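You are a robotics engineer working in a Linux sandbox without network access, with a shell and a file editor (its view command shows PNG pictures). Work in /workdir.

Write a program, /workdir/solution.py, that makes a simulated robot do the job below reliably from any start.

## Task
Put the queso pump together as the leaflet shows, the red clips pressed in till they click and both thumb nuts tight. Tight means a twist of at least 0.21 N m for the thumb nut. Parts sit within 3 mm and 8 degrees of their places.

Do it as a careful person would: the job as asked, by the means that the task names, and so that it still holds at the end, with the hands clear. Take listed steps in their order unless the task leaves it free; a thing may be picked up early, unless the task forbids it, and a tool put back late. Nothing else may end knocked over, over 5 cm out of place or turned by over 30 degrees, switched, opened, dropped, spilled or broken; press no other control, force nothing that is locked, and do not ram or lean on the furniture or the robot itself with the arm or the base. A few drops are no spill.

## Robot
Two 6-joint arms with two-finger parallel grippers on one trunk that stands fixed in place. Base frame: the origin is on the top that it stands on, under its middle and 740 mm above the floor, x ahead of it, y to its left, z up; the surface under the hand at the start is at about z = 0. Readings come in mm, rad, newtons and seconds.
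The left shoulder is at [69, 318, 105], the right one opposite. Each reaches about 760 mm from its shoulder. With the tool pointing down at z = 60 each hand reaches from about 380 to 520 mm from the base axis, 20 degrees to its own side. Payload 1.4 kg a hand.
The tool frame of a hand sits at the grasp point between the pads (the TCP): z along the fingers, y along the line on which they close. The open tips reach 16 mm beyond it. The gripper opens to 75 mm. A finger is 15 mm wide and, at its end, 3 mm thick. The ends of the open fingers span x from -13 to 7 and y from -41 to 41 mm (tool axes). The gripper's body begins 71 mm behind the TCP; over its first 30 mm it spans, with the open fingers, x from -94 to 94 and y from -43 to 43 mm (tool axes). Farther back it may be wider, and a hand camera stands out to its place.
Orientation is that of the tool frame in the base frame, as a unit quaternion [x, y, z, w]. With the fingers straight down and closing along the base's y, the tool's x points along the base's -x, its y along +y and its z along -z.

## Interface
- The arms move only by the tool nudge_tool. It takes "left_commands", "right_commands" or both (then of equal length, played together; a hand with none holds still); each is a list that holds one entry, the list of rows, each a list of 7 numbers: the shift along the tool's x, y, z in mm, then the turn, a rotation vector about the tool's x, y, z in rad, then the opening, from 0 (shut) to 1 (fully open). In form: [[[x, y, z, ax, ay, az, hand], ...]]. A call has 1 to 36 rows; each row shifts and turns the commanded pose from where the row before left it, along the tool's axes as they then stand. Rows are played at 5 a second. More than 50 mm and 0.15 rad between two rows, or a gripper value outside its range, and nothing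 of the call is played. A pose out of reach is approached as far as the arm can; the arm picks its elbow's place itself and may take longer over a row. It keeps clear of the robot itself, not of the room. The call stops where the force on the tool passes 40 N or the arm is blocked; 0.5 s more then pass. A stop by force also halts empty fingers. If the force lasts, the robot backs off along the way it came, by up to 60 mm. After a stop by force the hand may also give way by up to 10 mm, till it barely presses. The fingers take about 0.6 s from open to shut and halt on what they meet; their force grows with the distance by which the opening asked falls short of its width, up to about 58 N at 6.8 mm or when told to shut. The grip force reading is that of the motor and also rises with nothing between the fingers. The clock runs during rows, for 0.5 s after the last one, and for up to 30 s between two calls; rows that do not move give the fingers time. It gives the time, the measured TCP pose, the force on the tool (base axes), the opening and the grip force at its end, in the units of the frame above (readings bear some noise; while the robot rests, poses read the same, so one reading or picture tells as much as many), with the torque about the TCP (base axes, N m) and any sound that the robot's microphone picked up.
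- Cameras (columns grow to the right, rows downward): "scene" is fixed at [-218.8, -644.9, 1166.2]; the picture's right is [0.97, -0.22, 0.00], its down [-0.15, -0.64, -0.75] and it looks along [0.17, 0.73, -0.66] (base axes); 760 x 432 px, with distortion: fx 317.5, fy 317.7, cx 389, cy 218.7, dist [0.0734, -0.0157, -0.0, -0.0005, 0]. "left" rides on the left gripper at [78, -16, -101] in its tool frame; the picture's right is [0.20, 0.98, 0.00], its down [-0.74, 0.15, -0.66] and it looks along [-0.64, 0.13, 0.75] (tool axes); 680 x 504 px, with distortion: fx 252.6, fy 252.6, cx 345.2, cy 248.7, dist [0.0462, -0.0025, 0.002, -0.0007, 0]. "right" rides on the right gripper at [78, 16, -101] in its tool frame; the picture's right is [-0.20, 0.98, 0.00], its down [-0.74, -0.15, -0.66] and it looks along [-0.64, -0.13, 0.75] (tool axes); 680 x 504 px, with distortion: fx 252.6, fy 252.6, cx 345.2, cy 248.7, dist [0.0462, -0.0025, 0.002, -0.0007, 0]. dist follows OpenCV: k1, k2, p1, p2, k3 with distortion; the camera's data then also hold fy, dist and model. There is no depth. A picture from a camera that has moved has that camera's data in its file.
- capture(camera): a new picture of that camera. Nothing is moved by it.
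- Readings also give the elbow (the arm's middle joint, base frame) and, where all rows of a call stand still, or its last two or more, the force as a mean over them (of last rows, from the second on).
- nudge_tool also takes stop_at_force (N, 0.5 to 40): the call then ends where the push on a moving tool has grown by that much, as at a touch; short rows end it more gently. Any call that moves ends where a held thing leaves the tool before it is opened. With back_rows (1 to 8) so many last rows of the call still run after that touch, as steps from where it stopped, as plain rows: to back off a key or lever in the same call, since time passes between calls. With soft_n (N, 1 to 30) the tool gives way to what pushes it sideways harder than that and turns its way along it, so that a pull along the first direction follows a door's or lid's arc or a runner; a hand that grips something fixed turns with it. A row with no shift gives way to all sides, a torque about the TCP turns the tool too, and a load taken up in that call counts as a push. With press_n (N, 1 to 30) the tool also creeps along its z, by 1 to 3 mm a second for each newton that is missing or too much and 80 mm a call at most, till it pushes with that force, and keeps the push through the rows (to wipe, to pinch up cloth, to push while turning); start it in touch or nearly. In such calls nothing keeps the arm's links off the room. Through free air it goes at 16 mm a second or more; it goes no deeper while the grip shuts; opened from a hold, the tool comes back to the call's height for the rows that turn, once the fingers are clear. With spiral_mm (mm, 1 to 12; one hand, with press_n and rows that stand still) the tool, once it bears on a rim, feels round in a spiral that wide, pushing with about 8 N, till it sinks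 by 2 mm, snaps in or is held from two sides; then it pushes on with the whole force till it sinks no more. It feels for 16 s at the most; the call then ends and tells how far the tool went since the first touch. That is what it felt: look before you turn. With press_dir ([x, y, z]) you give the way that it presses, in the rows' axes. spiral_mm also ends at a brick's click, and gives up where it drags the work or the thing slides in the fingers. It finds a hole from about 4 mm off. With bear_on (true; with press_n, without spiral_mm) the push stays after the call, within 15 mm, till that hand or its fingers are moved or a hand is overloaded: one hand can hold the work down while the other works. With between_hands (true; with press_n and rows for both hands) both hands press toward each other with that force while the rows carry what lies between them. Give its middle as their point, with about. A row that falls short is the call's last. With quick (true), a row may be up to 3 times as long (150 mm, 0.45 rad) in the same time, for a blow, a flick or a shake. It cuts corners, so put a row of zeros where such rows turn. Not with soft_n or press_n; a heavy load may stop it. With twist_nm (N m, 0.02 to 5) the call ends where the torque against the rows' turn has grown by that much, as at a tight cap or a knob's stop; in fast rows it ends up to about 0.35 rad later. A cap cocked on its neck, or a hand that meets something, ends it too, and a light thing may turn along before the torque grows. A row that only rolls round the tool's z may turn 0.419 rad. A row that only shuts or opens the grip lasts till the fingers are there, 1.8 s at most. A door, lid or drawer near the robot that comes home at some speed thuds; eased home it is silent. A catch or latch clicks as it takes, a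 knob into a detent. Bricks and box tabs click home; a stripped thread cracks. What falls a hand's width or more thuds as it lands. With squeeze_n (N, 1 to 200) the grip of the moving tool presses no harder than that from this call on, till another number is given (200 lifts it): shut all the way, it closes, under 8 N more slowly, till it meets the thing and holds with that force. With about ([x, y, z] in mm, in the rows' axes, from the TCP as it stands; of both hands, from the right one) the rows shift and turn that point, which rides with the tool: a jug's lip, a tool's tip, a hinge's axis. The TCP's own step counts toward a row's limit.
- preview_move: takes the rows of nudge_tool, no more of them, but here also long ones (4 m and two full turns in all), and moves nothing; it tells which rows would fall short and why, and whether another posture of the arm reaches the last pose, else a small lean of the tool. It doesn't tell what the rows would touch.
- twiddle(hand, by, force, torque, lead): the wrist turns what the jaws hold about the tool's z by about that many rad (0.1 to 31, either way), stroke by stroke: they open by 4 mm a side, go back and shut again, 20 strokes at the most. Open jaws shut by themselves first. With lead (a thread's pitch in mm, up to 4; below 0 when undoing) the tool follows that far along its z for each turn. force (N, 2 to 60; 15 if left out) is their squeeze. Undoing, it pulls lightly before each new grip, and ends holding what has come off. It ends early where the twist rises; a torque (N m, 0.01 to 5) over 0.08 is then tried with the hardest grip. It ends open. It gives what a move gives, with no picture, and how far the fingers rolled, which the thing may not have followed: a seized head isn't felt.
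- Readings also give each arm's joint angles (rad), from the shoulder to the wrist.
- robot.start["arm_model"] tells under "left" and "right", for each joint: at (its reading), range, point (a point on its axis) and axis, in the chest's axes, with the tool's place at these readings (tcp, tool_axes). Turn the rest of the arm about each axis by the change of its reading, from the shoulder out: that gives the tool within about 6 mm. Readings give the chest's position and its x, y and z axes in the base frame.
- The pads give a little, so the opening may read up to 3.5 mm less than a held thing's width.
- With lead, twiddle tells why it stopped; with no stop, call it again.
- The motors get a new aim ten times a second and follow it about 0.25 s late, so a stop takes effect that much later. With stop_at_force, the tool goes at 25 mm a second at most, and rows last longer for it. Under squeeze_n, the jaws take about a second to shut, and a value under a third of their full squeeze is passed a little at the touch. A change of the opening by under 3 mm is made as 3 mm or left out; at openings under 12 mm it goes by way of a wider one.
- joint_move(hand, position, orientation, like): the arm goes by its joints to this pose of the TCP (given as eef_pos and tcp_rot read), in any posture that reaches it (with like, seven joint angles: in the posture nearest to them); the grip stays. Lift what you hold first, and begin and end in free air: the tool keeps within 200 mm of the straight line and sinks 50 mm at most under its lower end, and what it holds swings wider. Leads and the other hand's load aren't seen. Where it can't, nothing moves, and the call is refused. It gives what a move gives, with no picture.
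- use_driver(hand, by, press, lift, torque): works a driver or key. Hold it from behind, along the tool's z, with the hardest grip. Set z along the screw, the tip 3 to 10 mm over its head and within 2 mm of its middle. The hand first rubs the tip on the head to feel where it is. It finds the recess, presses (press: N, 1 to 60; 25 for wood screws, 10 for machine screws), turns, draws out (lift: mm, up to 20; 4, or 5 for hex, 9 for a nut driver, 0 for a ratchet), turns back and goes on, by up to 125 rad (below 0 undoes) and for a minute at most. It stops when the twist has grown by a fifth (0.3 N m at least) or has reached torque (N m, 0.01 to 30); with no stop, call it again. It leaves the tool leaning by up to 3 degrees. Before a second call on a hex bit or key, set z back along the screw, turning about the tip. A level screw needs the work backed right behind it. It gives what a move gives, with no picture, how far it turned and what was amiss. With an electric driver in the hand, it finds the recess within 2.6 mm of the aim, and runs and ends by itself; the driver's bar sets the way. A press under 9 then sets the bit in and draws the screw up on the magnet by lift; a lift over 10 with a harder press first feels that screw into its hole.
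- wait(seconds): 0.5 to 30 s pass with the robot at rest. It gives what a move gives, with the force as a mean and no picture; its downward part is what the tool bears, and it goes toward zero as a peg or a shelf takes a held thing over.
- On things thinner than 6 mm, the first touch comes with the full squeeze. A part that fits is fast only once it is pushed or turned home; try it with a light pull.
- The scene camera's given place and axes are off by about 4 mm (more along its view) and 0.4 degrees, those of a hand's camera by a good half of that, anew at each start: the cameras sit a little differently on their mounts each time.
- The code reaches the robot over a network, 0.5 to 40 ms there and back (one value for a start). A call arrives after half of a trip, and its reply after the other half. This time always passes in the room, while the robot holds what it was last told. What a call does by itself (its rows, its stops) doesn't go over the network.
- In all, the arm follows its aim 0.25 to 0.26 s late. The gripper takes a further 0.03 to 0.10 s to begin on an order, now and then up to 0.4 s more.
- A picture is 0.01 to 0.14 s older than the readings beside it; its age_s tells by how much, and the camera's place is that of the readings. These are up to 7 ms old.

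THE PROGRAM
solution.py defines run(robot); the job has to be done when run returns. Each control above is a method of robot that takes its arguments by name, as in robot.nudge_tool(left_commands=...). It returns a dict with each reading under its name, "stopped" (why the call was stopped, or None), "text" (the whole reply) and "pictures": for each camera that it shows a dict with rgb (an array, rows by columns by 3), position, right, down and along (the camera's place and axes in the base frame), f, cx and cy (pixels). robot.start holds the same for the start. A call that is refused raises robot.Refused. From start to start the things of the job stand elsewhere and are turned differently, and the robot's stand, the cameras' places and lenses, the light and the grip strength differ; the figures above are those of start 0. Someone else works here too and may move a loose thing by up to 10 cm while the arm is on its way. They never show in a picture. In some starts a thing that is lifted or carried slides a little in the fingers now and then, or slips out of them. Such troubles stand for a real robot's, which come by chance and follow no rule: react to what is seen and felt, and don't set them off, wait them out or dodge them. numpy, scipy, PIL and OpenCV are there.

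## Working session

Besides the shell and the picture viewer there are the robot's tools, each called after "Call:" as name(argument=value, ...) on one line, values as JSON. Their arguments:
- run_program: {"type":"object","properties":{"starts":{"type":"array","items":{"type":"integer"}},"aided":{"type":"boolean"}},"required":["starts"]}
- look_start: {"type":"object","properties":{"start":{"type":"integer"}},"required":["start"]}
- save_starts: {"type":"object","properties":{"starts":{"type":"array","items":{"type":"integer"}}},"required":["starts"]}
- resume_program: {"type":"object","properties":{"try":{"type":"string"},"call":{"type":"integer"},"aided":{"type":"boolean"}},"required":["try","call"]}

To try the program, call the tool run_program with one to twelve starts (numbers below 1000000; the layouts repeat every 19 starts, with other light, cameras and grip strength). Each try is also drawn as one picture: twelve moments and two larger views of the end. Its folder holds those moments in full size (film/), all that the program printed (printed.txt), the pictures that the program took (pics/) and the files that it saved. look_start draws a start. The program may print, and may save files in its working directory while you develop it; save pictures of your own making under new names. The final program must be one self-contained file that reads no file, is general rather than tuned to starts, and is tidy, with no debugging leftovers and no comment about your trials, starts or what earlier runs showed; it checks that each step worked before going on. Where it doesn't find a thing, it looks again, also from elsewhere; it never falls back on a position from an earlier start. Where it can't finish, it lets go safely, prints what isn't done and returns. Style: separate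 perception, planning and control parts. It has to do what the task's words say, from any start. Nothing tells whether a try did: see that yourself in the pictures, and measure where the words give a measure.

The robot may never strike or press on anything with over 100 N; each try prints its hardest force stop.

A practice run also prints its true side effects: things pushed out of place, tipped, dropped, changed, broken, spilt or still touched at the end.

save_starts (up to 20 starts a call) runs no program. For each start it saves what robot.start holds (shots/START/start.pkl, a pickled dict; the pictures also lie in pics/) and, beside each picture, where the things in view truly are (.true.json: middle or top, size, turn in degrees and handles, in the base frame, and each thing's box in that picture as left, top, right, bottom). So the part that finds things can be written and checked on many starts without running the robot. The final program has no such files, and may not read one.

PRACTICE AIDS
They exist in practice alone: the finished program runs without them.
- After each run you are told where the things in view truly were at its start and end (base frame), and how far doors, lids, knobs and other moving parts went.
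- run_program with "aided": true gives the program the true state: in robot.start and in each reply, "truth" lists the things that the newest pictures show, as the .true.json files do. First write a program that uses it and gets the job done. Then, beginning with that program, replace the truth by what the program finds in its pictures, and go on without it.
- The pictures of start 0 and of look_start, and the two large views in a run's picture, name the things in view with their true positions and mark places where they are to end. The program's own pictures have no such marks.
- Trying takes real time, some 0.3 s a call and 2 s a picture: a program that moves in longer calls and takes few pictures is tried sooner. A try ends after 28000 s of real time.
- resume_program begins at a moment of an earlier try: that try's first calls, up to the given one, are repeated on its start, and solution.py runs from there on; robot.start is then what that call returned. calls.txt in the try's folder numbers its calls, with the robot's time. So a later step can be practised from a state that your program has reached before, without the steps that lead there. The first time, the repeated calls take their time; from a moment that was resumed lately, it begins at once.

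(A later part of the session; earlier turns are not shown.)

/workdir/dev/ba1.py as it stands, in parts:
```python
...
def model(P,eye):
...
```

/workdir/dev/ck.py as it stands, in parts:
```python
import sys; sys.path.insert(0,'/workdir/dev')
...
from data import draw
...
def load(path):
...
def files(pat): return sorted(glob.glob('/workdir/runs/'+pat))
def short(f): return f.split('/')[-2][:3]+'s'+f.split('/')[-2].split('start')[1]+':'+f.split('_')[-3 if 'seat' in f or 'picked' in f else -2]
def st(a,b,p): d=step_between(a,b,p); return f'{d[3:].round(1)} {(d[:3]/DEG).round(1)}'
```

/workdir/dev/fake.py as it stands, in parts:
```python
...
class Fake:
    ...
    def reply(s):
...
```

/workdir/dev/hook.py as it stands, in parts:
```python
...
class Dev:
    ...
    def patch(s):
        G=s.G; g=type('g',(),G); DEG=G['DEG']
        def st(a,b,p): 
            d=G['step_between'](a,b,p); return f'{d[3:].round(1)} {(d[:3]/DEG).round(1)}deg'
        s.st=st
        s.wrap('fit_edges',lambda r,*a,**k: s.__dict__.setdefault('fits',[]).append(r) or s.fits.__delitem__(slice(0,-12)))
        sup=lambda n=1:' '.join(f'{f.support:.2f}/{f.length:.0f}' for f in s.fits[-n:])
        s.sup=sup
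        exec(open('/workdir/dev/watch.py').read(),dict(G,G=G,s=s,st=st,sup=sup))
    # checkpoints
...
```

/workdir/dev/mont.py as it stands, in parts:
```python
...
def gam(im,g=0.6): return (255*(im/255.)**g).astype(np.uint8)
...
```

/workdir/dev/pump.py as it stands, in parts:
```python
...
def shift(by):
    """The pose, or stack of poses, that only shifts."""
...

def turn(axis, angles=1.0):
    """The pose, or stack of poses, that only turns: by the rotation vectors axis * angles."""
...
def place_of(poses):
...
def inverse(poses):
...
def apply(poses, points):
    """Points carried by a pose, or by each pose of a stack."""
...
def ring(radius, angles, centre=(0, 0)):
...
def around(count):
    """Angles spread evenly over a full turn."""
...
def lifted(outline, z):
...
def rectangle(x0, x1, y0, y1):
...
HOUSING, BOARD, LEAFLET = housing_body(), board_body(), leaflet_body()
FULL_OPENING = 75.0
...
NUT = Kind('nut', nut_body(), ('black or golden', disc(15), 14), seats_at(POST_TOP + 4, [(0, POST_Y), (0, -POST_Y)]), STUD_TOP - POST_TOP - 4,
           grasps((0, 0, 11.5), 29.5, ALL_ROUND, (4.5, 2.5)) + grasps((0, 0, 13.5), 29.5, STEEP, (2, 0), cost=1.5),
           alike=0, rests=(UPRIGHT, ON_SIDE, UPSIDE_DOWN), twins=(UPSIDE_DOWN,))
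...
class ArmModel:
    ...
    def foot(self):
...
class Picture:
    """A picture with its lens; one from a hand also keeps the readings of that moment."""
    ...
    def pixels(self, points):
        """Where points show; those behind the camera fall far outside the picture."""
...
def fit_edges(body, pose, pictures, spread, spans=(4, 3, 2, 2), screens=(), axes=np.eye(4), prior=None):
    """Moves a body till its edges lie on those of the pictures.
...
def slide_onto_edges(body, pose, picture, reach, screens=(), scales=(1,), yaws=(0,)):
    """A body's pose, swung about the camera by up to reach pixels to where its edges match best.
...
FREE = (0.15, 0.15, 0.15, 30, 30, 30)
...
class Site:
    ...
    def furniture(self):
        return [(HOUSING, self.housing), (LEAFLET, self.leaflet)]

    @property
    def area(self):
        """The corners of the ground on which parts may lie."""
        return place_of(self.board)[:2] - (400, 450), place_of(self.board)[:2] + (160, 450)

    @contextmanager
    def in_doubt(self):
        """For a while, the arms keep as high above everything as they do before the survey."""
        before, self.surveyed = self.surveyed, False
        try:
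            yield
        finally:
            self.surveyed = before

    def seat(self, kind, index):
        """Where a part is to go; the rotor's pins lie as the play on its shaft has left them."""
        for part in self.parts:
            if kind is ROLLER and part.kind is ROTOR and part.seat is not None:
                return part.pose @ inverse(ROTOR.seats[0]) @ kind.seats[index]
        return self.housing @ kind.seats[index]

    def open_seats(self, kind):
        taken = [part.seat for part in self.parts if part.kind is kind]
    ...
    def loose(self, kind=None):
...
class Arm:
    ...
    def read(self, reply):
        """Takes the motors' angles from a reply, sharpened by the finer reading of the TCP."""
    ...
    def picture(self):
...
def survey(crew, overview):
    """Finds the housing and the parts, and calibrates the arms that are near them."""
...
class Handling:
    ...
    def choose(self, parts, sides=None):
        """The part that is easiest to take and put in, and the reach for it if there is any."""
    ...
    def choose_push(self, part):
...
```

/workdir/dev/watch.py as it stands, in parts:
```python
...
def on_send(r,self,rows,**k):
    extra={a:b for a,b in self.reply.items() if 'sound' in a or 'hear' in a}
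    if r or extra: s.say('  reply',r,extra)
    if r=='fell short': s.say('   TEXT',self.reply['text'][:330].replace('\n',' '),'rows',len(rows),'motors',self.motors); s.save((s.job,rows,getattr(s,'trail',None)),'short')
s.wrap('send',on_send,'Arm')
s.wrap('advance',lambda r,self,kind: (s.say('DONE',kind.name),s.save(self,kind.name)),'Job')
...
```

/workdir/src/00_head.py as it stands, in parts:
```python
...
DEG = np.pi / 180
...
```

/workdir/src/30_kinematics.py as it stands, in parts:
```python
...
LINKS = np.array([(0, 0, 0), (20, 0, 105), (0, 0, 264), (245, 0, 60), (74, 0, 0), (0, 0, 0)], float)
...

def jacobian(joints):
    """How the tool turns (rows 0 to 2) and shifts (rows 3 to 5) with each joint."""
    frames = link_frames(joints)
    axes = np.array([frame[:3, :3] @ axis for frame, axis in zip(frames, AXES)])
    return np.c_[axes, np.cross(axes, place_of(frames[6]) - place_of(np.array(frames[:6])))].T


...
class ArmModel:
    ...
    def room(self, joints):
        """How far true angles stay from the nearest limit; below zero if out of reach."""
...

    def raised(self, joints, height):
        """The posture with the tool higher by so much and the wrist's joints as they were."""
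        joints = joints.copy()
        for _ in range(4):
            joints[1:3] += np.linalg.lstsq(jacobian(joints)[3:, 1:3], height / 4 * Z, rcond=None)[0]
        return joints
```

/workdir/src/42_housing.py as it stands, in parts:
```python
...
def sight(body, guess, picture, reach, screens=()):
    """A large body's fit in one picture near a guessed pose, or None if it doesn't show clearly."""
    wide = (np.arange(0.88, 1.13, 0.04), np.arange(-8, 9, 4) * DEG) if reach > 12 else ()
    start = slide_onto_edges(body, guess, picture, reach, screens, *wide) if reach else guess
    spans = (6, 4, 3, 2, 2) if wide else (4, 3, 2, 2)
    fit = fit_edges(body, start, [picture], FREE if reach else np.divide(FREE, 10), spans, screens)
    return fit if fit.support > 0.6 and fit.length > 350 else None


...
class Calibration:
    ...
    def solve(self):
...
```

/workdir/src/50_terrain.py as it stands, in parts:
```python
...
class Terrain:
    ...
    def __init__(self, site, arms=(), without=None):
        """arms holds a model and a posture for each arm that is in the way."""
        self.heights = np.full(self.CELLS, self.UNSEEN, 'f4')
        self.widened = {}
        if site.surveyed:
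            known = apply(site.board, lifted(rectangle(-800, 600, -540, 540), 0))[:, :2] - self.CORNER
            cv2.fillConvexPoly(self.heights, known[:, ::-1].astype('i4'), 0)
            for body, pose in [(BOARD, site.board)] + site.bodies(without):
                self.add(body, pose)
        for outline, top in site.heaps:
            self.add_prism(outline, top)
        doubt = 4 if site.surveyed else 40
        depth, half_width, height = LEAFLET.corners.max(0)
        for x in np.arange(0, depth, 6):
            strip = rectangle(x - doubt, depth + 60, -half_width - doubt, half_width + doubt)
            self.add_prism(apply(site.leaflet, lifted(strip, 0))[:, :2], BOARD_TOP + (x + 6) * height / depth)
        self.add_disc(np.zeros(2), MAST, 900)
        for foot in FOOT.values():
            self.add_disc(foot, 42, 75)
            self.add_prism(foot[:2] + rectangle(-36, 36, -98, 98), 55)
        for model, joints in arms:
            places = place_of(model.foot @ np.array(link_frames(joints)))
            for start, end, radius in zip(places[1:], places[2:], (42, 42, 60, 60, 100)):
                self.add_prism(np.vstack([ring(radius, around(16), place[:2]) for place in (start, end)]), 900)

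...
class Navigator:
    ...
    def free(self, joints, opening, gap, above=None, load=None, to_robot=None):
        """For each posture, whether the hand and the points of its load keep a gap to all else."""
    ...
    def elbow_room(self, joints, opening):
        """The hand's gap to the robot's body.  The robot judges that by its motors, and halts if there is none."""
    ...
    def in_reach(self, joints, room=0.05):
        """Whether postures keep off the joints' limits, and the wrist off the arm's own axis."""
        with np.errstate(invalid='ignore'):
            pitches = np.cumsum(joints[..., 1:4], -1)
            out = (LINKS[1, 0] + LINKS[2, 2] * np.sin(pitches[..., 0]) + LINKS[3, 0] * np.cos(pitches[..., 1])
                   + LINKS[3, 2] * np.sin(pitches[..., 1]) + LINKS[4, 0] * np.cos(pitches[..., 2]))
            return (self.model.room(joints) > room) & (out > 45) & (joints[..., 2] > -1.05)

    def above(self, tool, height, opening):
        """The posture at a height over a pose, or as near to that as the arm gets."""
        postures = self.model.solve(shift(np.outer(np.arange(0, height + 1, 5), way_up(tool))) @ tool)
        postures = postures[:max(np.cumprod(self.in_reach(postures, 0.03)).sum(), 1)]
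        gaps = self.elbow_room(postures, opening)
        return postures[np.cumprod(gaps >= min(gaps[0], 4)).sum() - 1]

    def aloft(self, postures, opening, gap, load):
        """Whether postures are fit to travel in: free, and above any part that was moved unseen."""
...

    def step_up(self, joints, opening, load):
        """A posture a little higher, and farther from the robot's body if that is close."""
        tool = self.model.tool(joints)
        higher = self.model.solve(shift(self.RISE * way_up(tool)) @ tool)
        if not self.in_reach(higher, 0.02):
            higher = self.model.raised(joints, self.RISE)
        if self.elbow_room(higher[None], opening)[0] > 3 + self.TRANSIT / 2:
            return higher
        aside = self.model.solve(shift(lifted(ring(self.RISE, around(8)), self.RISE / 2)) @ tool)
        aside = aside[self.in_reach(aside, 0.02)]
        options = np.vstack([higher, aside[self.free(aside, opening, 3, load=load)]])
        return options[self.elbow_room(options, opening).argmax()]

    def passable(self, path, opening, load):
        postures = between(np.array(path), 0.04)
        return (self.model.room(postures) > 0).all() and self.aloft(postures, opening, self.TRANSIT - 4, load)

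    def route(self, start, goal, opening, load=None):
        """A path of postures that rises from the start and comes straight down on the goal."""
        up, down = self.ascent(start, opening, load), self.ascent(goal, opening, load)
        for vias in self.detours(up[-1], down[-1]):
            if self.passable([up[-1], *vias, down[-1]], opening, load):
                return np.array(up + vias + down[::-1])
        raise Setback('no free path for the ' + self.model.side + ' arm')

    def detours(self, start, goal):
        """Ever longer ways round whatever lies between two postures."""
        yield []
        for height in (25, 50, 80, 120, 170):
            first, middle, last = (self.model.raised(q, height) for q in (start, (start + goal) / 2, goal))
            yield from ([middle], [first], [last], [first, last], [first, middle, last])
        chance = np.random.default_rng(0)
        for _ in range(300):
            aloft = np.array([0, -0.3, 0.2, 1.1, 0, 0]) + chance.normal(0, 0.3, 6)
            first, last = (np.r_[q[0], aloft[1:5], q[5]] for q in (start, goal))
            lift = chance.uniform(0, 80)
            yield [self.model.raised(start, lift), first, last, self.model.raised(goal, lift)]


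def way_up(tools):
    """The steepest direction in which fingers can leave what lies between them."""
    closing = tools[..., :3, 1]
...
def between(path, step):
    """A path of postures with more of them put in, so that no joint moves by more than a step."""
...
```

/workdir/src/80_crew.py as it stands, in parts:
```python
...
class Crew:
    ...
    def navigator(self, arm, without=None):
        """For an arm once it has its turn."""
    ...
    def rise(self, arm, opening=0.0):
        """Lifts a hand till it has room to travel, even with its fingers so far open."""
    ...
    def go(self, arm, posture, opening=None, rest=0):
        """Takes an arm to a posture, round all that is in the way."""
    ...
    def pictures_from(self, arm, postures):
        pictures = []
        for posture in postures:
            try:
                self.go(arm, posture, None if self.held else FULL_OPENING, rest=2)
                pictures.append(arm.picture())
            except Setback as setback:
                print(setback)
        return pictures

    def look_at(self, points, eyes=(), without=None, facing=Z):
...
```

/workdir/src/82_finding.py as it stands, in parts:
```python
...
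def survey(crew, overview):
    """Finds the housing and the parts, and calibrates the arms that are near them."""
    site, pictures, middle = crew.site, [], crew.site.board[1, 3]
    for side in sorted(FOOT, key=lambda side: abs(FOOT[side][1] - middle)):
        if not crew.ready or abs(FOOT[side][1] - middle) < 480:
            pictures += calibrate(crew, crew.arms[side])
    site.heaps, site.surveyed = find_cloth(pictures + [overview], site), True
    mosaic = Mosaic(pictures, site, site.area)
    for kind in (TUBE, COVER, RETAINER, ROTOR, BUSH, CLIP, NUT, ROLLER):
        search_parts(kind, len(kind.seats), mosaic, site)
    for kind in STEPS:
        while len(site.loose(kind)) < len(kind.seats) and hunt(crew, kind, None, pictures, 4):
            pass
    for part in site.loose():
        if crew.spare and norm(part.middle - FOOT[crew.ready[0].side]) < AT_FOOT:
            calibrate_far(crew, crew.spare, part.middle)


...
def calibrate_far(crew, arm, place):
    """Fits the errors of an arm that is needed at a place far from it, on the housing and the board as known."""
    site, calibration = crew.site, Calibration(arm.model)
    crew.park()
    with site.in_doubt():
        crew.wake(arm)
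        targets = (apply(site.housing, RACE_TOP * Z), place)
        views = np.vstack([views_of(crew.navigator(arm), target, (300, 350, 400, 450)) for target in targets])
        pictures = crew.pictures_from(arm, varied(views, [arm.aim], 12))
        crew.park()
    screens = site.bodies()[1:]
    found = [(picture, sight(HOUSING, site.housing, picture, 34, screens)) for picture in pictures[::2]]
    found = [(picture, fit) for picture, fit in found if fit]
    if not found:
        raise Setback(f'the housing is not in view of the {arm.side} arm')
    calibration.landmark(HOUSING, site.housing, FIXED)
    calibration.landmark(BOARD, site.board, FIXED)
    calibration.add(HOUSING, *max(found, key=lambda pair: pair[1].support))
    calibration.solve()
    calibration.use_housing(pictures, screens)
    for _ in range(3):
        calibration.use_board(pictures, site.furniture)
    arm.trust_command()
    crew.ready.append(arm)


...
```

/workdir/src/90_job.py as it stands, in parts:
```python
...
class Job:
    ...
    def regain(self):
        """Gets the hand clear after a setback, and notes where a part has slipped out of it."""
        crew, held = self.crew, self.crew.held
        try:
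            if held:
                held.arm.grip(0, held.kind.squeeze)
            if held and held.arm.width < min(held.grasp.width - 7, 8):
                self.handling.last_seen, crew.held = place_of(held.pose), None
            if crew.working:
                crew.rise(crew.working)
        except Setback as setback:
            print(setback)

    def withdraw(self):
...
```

View /workdir/v.png

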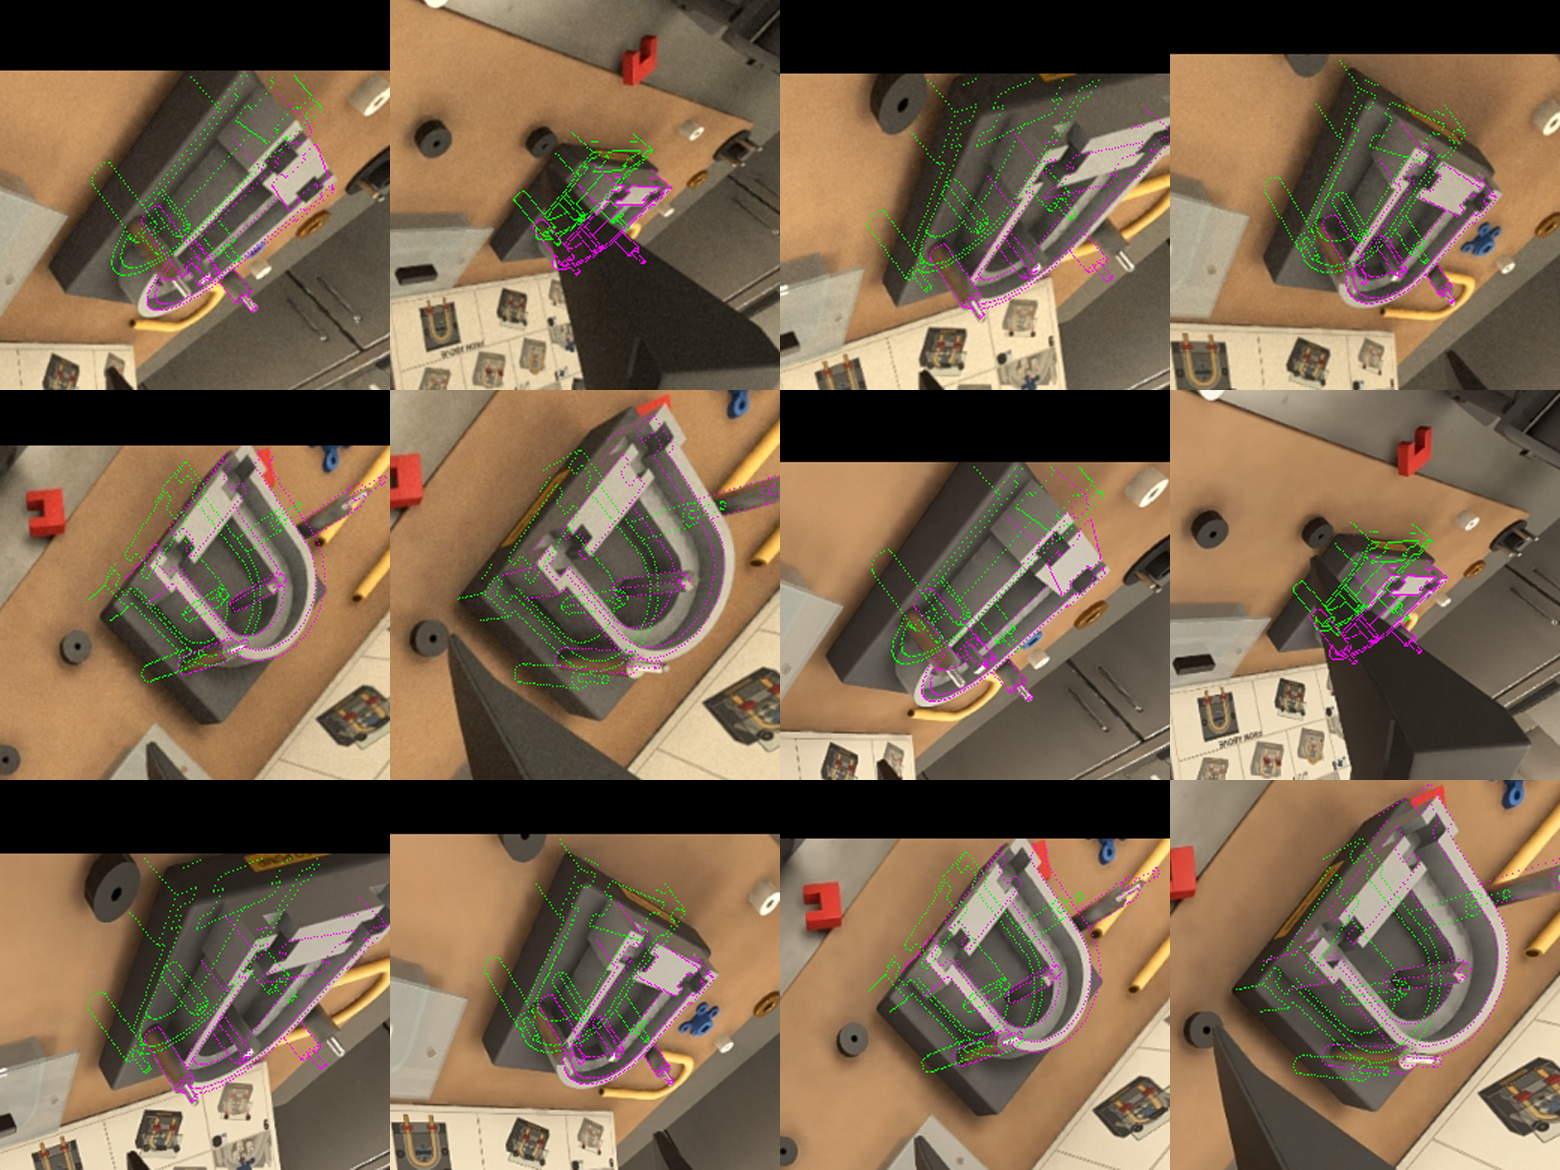

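```bash
cd /workdir/dev; cat > t_x.py <<'E'
from ck import *
import json
job=load('023_start162/ck_*survey.pkl'); site=job.site; ims=[]
for run in ('86','143','181'):
  for f in sorted(glob.glob(f'/workdir/runs/023_start{run}/pics/0[4-9]*_right.json')):
    j=json.load(open(f)); j['rgb']=cv2.imread(f[:-4]+'png')[:,:,::-1].copy(); p=Picture(j)
    p.arm=True; p.opening=75; p.tool=p.pose@inverse(job.crew.arms['right'].model.mount)
    pose=site.housing; l=''
    for reach in (50,14,14):
        start=slide_onto_edges(HOUSING,pose,p,reach,(),np.arange(0.88, 1.13, 0.04), np.arange(-8, 9, 4) * DEG); fit=fit_edges(HOUSING,start,[p],FREE,(6,4,3,2,2)); pose=fit.pose
        l+=f' {fit.support:.2f}/{fit.length:.0f}'
    print(f[-14:],l,(p.pixels(apply(fit.pose,70*Z))-p.pixels(apply(site.housing,70*Z))).round(),st(site.housing,pose,70*Z))
E
OMP_NUM_THREADS=1 python3 t_x.py
```

```text
052_right.json  0.37/1175 0.84/1361 0.85/1361 [16. 32.] [13.3 25.4 36.5] [ 4.  -1.4 -3.4]
054_right.json  0.83/283 0.83/283 0.83/283 [11. 21.] [19.  15.2 39.1] [ 3.6 -1.2 -3.7]
057_right.json  0.37/1469 0.84/1604 0.84/1604 [40. 26.] [ 5.7 26.9 52.2] [ 6.9 -0.2 -3.6]
059_right.json  0.45/1124 0.85/1219 0.85/1219 [24. 27.] [ 7.8 28.6 39.6] [ 5.2 -0.2 -3.8]
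062_right.json  0.45/1536 0.87/1480 0.87/1480 [33. -7.] [21.3 17.6 28.4] [ 2.6 -1.6 -3.6]
064_right.json  0.29/1934 0.89/1859 0.89/1859 [ 42. -12.] [ 6.1 15.8 34.9] [ 3.9 -0.5 -3.4]
066_right.json  0.35/1419 0.89/1371 0.89/1371 [35. -6.] [ 3.5 21.  39.8] [ 5.3  0.2 -3.8]
052_right.json  0.36/1184 0.90/1351 0.89/1351 [12. 34.] [17.2 26.9 33.9] [ 4.  -1.4 -3.4]
054_right.json  0.74/306 0.73/320 0.73/320 [ 7. 22.] [ 11.8 -16.   44.6] [ 2.2 -0.7 -4.6]
057_right.json  0.37/1424 0.88/1570 0.88/1571 [35. 28.] [10.5 25.8 49.4] [ 6.9 -0.2 -3.6]
059_right.json  0.47/1130 0.89/1208 0.89/1208 [22. 28.] [11.9 29.9 37.1] [ 5.3 -0.3 -3.7]
062_right.json  0.47/1526 0.90/1468 0.90/1468 [29. -6.] [20.1 17.2 23.3] [ 2.7 -1.5 -3.6]
064_right.json  0.32/1927 0.90/1853 0.90/1853 [ 37. -12.] [ 5.  15.2 30.1] [ 4.  -0.5 -3.5]
066_right.json  0.34/1402 0.91/1357 0.91/1357 [31. -6.] [ 3.7 20.1 34.7] [ 5.4  0.2 -3.8]
054_right.json  0.37/1312 0.91/1383 0.91/1383 [14. 32.] [14.7 27.8 32.3] [ 3.6 -1.5 -3.1]
056_right.json  0.93/286 0.93/286 0.93/286 [11. 19.] [18.2 17.2 34.4] [ 3.2 -1.4 -3.2]
059_right.json  0.39/1412 0.90/1570 0.90/1570 [36. 25.] [ 8.2 27.9 47.7] [ 6.5 -0.1 -3.4]
061_right.json  0.52/1125 0.90/1209 0.90/1209 [23. 27.] [10.1 30.1 36.6] [ 4.9 -0.4 -3.5]
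064_right.json  0.49/1530 0.91/1459 0.91/1459 [31. -9.] [19.  19.8 24.3] [ 2.7 -1.5 -3.1]
066_right.json  0.29/1933 0.90/1836 0.90/1836 [ 39. -14.] [ 4.6 18.5 30.6] [ 3.9 -0.4 -3. ]
068_right.json  0.30/1441 0.92/1363 0.92/1363 [33. -9.] [ 2.8 23.7 34.8] [ 5.3  0.3 -3.4]
```

```bash
cd /workdir/dev; cat > t_x.py <<'E'
from ck import *
ims=[]
for f in files('023_start87/ck_*insp*')[:2]+files('023_start162/ck_*insp*')[:1]:
    job=load(f); foot=job.crew.arms['left'].model.foot; print(foot[:3,3])
    for part in job.site.parts:
        for p in part.close_ups or ():
            im=np.ascontiguousarray(gam(p.rgb[:,:,::-1],.6)); 
            R=apply(foot,lifted(rectangle(-36,36,-98,98),3)); R=np.vstack([np.linspace(a,b,30) for a,b in zip(R,np.roll(R,1,0))])
            for pts,c in ((R,(0,255,0)),(apply(foot,lifted(ring(42,around(60)),3)),(0,255,255)),(apply(foot,lifted(ring(42,around(60)),60)),(255,0,255))):
                for a,b in p.pixels(pts): cv2.circle(im,(int(a),int(b)),1,c,-1)
            ims.append(im)
cv2.imwrite('/workdir/v.png',np.vstack([np.hstack(ims[i:i+2]) for i in range(0,6,2)]))
E
OMP_NUM_THREADS=1 python3 t_x.py
```

```text
[ 60.8  300.58  -1.51]
[ 60.8  300.58  -1.51]
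[ 60.46 300.25  -0.49]
```

View /workdir/v.png

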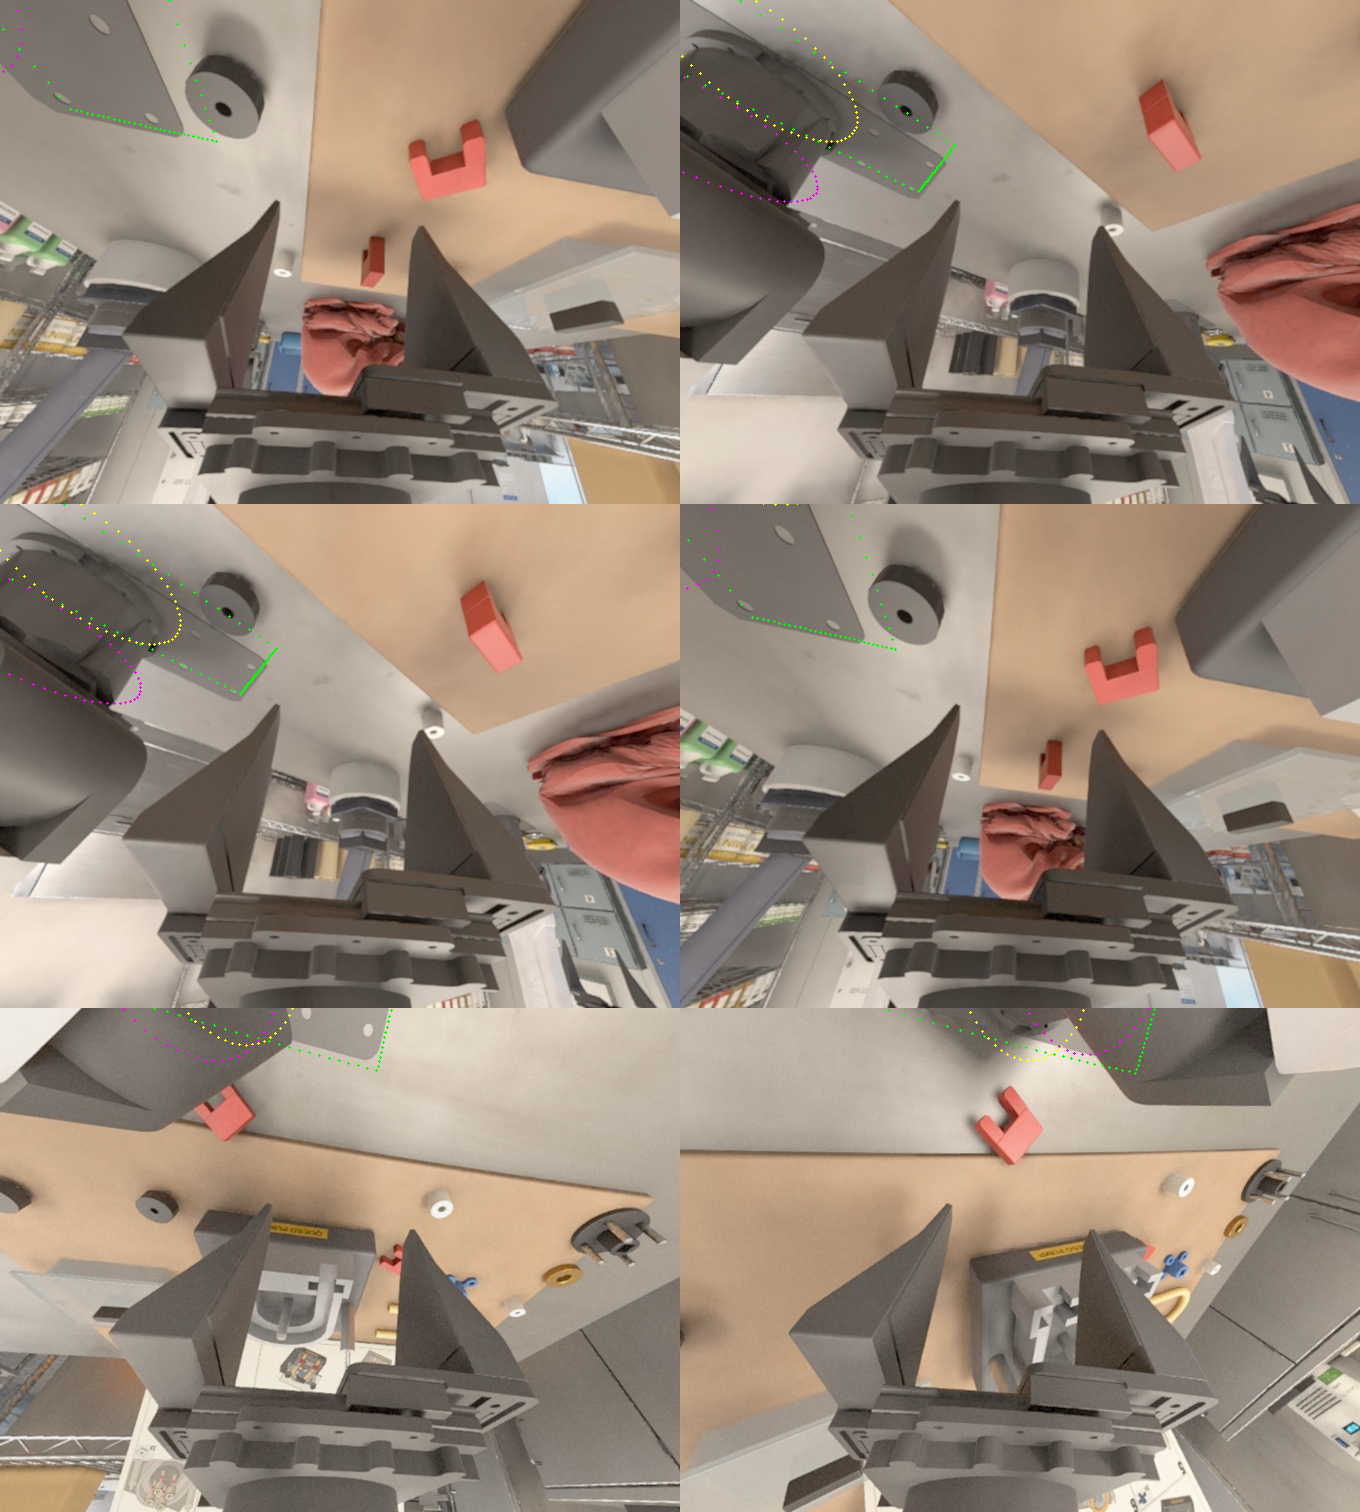

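```bash
cd /workdir; python3 - <<'E'
p='src/42_housing.py'; s=open(p).read()
s=s.replace('''    return fit if fit.support > 0.6 and fit.length > 350 else None
''','''    if reach > 14 and fit.support < 0.75:
        return sight(body, fit.pose, picture, 14, screens)
    return fit if fit.support > 0.6 and fit.length > 350 else None
''')
open(p,'w').write(s)
p='src/82_finding.py'; s=open(p).read()
s=s.replace("picture, 34, screens)) for picture in pictures[::2]]","picture, 50, screens)) for picture in pictures]")
s=s.replace('''            calibrate_far(crew, crew.spare, part.middle)
''','''            with noted():
                calibrate_far(crew, crew.spare, part.middle)
''')
open(p,'w').write(s)
p='src/00_head.py'; s=open(p).read()
s+='''

@contextmanager
def noted():
    """Prints a setback instead of passing it on."""
    try:
        yield
    except Setback as setback:
        print(setback)
'''
open(p,'w').write(s)
p='src/80_crew.py'; s=open(p).read()
s=s.replace('''            try:
                self.go(arm, posture, None if self.held else FULL_OPENING, rest=2)
                pictures.append(arm.picture())
            except Setback as setback:
                print(setback)
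''','''            with noted():
                self.go(arm, posture, None if self.held else FULL_OPENING, rest=2)
                pictures.append(arm.picture())
''')
open(p,'w').write(s)
p='src/90_job.py'; s=open(p).read()
s=s.replace('''        try:
            if held:
                held.arm.grip''','''        with noted():
            if held:
                held.arm.grip''')
s=s.replace('''                crew.rise(crew.working)
        except Setback as setback:
            print(setback)
''','''                crew.rise(crew.working)
''')
open(p,'w').write(s)

p='src/30_kinematics.py'; s=open(p).read()
s=s.replace('''    def raised(self, joints, height):
        """The posture with the tool higher by so much and the wrist's joints as they were."""
        joints = joints.copy()
        for _ in range(4):
            joints[1:3] += np.linalg.lstsq(jacobian(joints)[3:, 1:3], height / 4 * Z, rcond=None)[0]
''','''    def raised(self, joints, height, outward=0.0):
        """The posture with the tool higher and farther out by so much, and the wrist's joints as they were."""
        joints, by = joints.copy(), height * Z + apply(turn(Z, joints[0]), outward * X)
        for _ in range(4):
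            joints[1:3] += np.linalg.lstsq(jacobian(joints)[3:, 1:3], by / 4, rcond=None)[0]
''')
open(p,'w').write(s)

p='src/50_terrain.py'; s=open(p).read()
s=s.replace("rectangle(-36, 36, -98, 98), 55)","rectangle(-24, 24, -94, 94), 16)")
a=s.index('    def step_up'); b=s.index('    def route')
s=s[:a]+'''    def step_up(self, joints, opening, load):
        """A posture a little higher: straight up if that can be, else tilted or farther from the robot's body."""
        model, wanted = self.model, 3 + self.TRANSIT / 2
        tool = model.tool(joints)
        straight = model.solve(shift(self.RISE * way_up(tool)) @ tool)
        if self.in_reach(straight, 0.02) and self.elbow_room(straight[None], opening)[0] > wanted:
            return straight
        tilted = [model.raised(joints, self.RISE, self.RISE * outward) for outward in (0, 0.5, 1, 1.5)]
        options = np.vstack([straight, tilted, model.solve(shift(lifted(ring(self.RISE, around(8)), self.RISE / 2)) @ tool)])
        merits = np.where(self.in_reach(options, 0.02), -0.1 * np.arange(len(options)), -np.inf)
        fit = np.isfinite(merits)
        merits[fit] += np.minimum(self.elbow_room(options[fit], opening), wanted)
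        merits[2:][fit[2:]] -= 50 * ~self.free(options[2:][fit[2:]], opening, 3, load=load, to_robot=-9)
        return options[merits.argmax()] if merits.max() > -25 else tilted[0]

    def passable(self, path, opening, load):
        postures = between(np.array(path), 0.04)
        least = min(40, wrist_out(postures[[0, -1]]).min() - 1)
        return ((self.model.room(postures) > 0) & (wrist_out(postures) > least)).all() and self.aloft(postures, opening, self.TRANSIT - 4, load)

'''+s[b:]
a=s.index('        with np.errstate'); b=s.index('    def above')
s=s[:a]+'''        with np.errstate(invalid='ignore'):
            return (self.model.room(joints) > room) & (wrist_out(joints) > 45) & (joints[..., 2] > -1.05)

'''+s[b:]
s=s.replace('''            first, last = (np.r_[q[0], aloft[1:5], q[5]] for q in (start, goal))
            lift = chance.uniform(0, 80)
            yield [self.model.raised(start, lift), first, last, self.model.raised(goal, lift)]
''','''            first, last = (np.r_[q[0], aloft[1:5], q[5]] for q in (start, goal))
            lift = chance.uniform(0, 80)
            yield [self.model.raised(start, lift), first, last, self.model.raised(goal, lift)]
            yield [self.model.raised((start + goal) / 2, lift) + chance.normal(0, 0.3, 6)]
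            first[0] = last[0] = chance.uniform(0.3, 0.9) * (start[0] + goal[0]) / 2
            yield [first, last]
''')
s=s.replace("for _ in range(300):","for _ in range(200):")
open(p,'w').write(s)
p='src/30_kinematics.py'; s=open(p).read()
s=s.replace('''def jacobian(joints):''','''def wrist_out(joints):
    """How far the wrist stands out from the arm's own upright axis."""
    shoulder, elbow, wrist = np.moveaxis(np.cumsum(joints[..., 1:4], -1), -1, 0)
    return (LINKS[1, 0] + LINKS[2, 2] * np.sin(shoulder) + LINKS[3, 0] * np.cos(elbow) + LINKS[3, 2] * np.sin(elbow)
            + LINKS[4, 0] * np.cos(wrist))


def jacobian(joints):''')
open(p,'w').write(s)
p='dev/watch.py'; s=open(p).read()
s=s.replace("self.reply['text'][:330].replace('\\n',' ')","self.reply['text'].split('out of reach')[1].split('\\n')[0][:200]")
open(p,'w').write(s)
E
python3 build.py h_near; cd dev; cat > t_x.py <<'E'
from ck import *
for f in files('023_*/ck_*short.pkl'):
    job,rows,(aim,cmd,post,op,w)=load(f); crew=job.crew; arm=crew.working; nav=crew.navigator(arm)
    t0=time.time(); R=nav.route(aim,post[-1],op); print(f[-32:],len(R),wrist_out(between(R,.03)).min().round(),wrist_out(post).min().round(),nav.elbow_room(between(R,.03),op).min().round(),f'{time.time()-t0:.1f}s')
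    print(place_of(arm.model.tool(R)).round().astype(int).tolist())
for f in files('023_start87/ck_*insp*')[:1]+files('023_start163/ck_*insp*')[:1]:
    job=load(f); h=job.handling; part=job.site.loose(NUT)[0]; _,r=h.choose([part]); p=h.choose_push(part); print(r and (r.side,r.cost,r.opening-r.grasp.width),p and (p.side,p.cost,p.shift))
E
OMP_NUM_THREADS=1 python3 t_x.py; cat t_route.py | head -30
```

```text
s/023_start162/ck_0069_short.pkl 8 46.0 -35.0 16.0 0.2s
[[182, 272, 86], [179, 274, 134], [244, 154, 171], [311, 271, 171], [152, 335, 127], [157, 335, 79], [155, 334, 70], [152, 333, 60]]
s/023_start162/ck_0109_short.pkl 8 52.0 -35.0 11.0 0.2s
[[59, 424, 122], [58, 422, 171], [22, 552, 166], [315, 369, 186], [159, 322, 114], [163, 323, 67], [160, 322, 58], [156, 321, 48]]
ns/023_start89/ck_0042_short.pkl 3 138.0 138.0 17.0 0.0s
[[153, 393, 89], [165, 316, 71], [163, 315, 62]]
None ('right', np.float64(3.2936688124741855), array([  -0.47, -110.  ,    0.  ]))
None ('left', np.float64(2.5782556979791567), array([ -0.31, -80.  ,   0.  ]))
from lay import *
def why(nav,q,opening,gap,load=None):
    m=nav.model; T=nav.terrain; fr=[m.foot@f for f in link_frames(q)]; ends,rest=hand_points(m.side,round(opening))
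    wrist=np.stack([apply(fr[2],(150,0,40)),place_of(fr[3]),place_of(fr[4]),apply(fr[4],(0,0,55))])
    u=apply(inverse(fr[1])@fr[6],rest[::3]); u[:,2]-=np.clip(u[:,2],0,264); pr=apply(fr[6],rest); pe=apply(fr[6],ends); v=T.height_near(pr,gap+6)+gap+2-pr[:,2]
    return f'q{(q/DEG).round()} tip{apply(fr[6],FINGERTIP).round()} wrist {(T.height_near(wrist,42)+40-wrist[:,2]).round()} rest {v.max():.0f}@{pr[v.argmax()].round()} ends {(T.height_near(pe,gap)+gap-pe[:,2]).max():.0f} upper {42+gap/2-norm(u,axis=1).min():.0f} room {m.room(q):.2f}'
route0=Navigator.route
def spy(self,start,goal,opening,load=None):
    try: return route0(self,start,goal,opening,load)
    except Setback:
        for nm,q in (('start',start),('goal',goal)):
            a=self.ascent(q,opening,load); print(' ',nm,len(a))
            if len(a)>1:
                for i in sorted({0,len(a)//4,len(a)//2,len(a)-1}): print('    ',why(self,a[i],opening,14))
        raise
P.Navigator.route=spy
sys.argv=sys.argv[:1]+['2','10','12']; exec(open('dev/t_plan.py').read())
job=load('015_start12/ck_0270_picked_roller.pkl'); crew=job.crew; h=crew.held
for r in crew.planner(h.kind).places(h.arm,h.grasp)[:3]:
    try: crew.navigator(h.arm).route(h.arm.aim,crew.navigator(h.arm).above(r.tool,20),18,h.load); print('ok')
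    except Setback: print('fail',place_of(r.tool))
```

```bash
cd /workdir; wc -l src/*; cat src/90_job.py
```

```text
    49 src/00_head.py
    92 src/10_geometry.py
   292 src/20_shapes.py
   132 src/25_parts.py
   128 src/30_kinematics.py
   238 src/40_picture.py
   135 src/42_housing.py
    94 src/44_site.py
   198 src/46_parts.py
    88 src/48_tracking.py
   223 src/50_terrain.py
   173 src/55_grasping.py
    86 src/56_pushing.py
    59 src/58_views.py
   157 src/70_control.py
   157 src/75_touch.py
   100 src/80_crew.py
   142 src/82_finding.py
   244 src/85_handling.py
    99 src/90_job.py
  2886 total
# ----------------------------------------------------------------------------------------------
# Job: the leaflet's steps
# ----------------------------------------------------------------------------------------------

class Job:
    """Goes through the steps in their order, and tries a step again after a setback."""

    MOST_MOVES = 45
    MOST_SETBACKS = 16

    def __init__(self, crew):
        self.crew, self.site, self.handling = crew, crew.site, Handling(crew)

    def assemble(self):
        for kind in STEPS:
            while self.left_to_do(kind):
                self.advance(kind)

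    def left_to_do(self, kind):
        slack = [part for part in self.site.parts if part.kind is NUT is kind and part.seat is not None and not part.tight]
        return len(self.site.open_seats(kind)) * (1 + (kind is NUT)) + len(slack)

    def advance(self, kind):
        """Gets one more part into its seat, or one more nut tight."""
        before, setbacks, in_this_grasp, astray = self.left_to_do(kind), 0, 0, False
        self.handling.tried = []
        for _ in range(self.MOST_MOVES):
            try:
                if astray:
                    find_housing_again(self.crew)
                    astray = False
                else:
                    self.next_move(kind, to_seat=in_this_grasp < 3)
            except Setback as setback:
                print(f'{kind.name}: {setback}')
                astray = astray or isinstance(setback, Astray)
                setbacks, in_this_grasp = setbacks + 1, in_this_grasp + 1
                self.regain()
            if self.left_to_do(kind) < before and not astray:
                return
            if setbacks > self.MOST_SETBACKS:
                break
            in_this_grasp *= self.crew.held is not None
        raise Lost(f'the {kind.name} could not be put in')

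    def next_move(self, kind, to_seat):
        handling = self.handling
        slack = [part for part in self.site.parts if part.kind is NUT and part.seat is not None and not part.tight]
        if slack:
            handling.screw_down(slack[0])
        elif self.crew.held:
            handling.deliver(to_seat)
        elif self.site.loose(kind) and handling.last_seen is None:
            handling.fetch(kind)
        else:
            last_seen, handling.last_seen = handling.last_seen, None
            if not hunt(self.crew, kind, last_seen, []) and not self.site.loose(kind):
                raise Lost(f'the {kind.name} is nowhere in view')

    def regain(self):
        """Gets the hand clear after a setback, and notes where a part has slipped out of it."""
        crew, held = self.crew, self.crew.held
        with noted():
            if held:
                held.arm.grip(0, held.kind.squeeze)
            if held and held.arm.width < min(held.grasp.width - 7, 8):
                self.handling.last_seen, crew.held = place_of(held.pose), None
            if crew.working:
                crew.rise(crew.working)

    def withdraw(self):
        """Puts down what is still held, and takes the hands away."""
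        for _ in range(4):
            try:
                if self.crew.held:
                    self.handling.deliver(to_seat=False)
                return self.crew.park()
            except Setback as setback:
                print(setback)
                self.regain()

    def report(self):
        undone = [kind.name for kind in STEPS if self.left_to_do(kind)]
        print('not done: ' + ', '.join(undone) if undone else 'done: the pump is together and both nuts are tight')


def run(robot):
    overview = Picture(robot.start['pictures']['scene'])
    try:
        job = Job(Crew(robot, Site(find_board(robot, overview))))
    except Setback as setback:
        return print(f'nothing is done: {setback}')
    try:
        survey(job.crew, overview)
        job.assemble()
    except (Setback, Lost) as trouble:
        print(trouble)
    job.withdraw()
    job.report()
```

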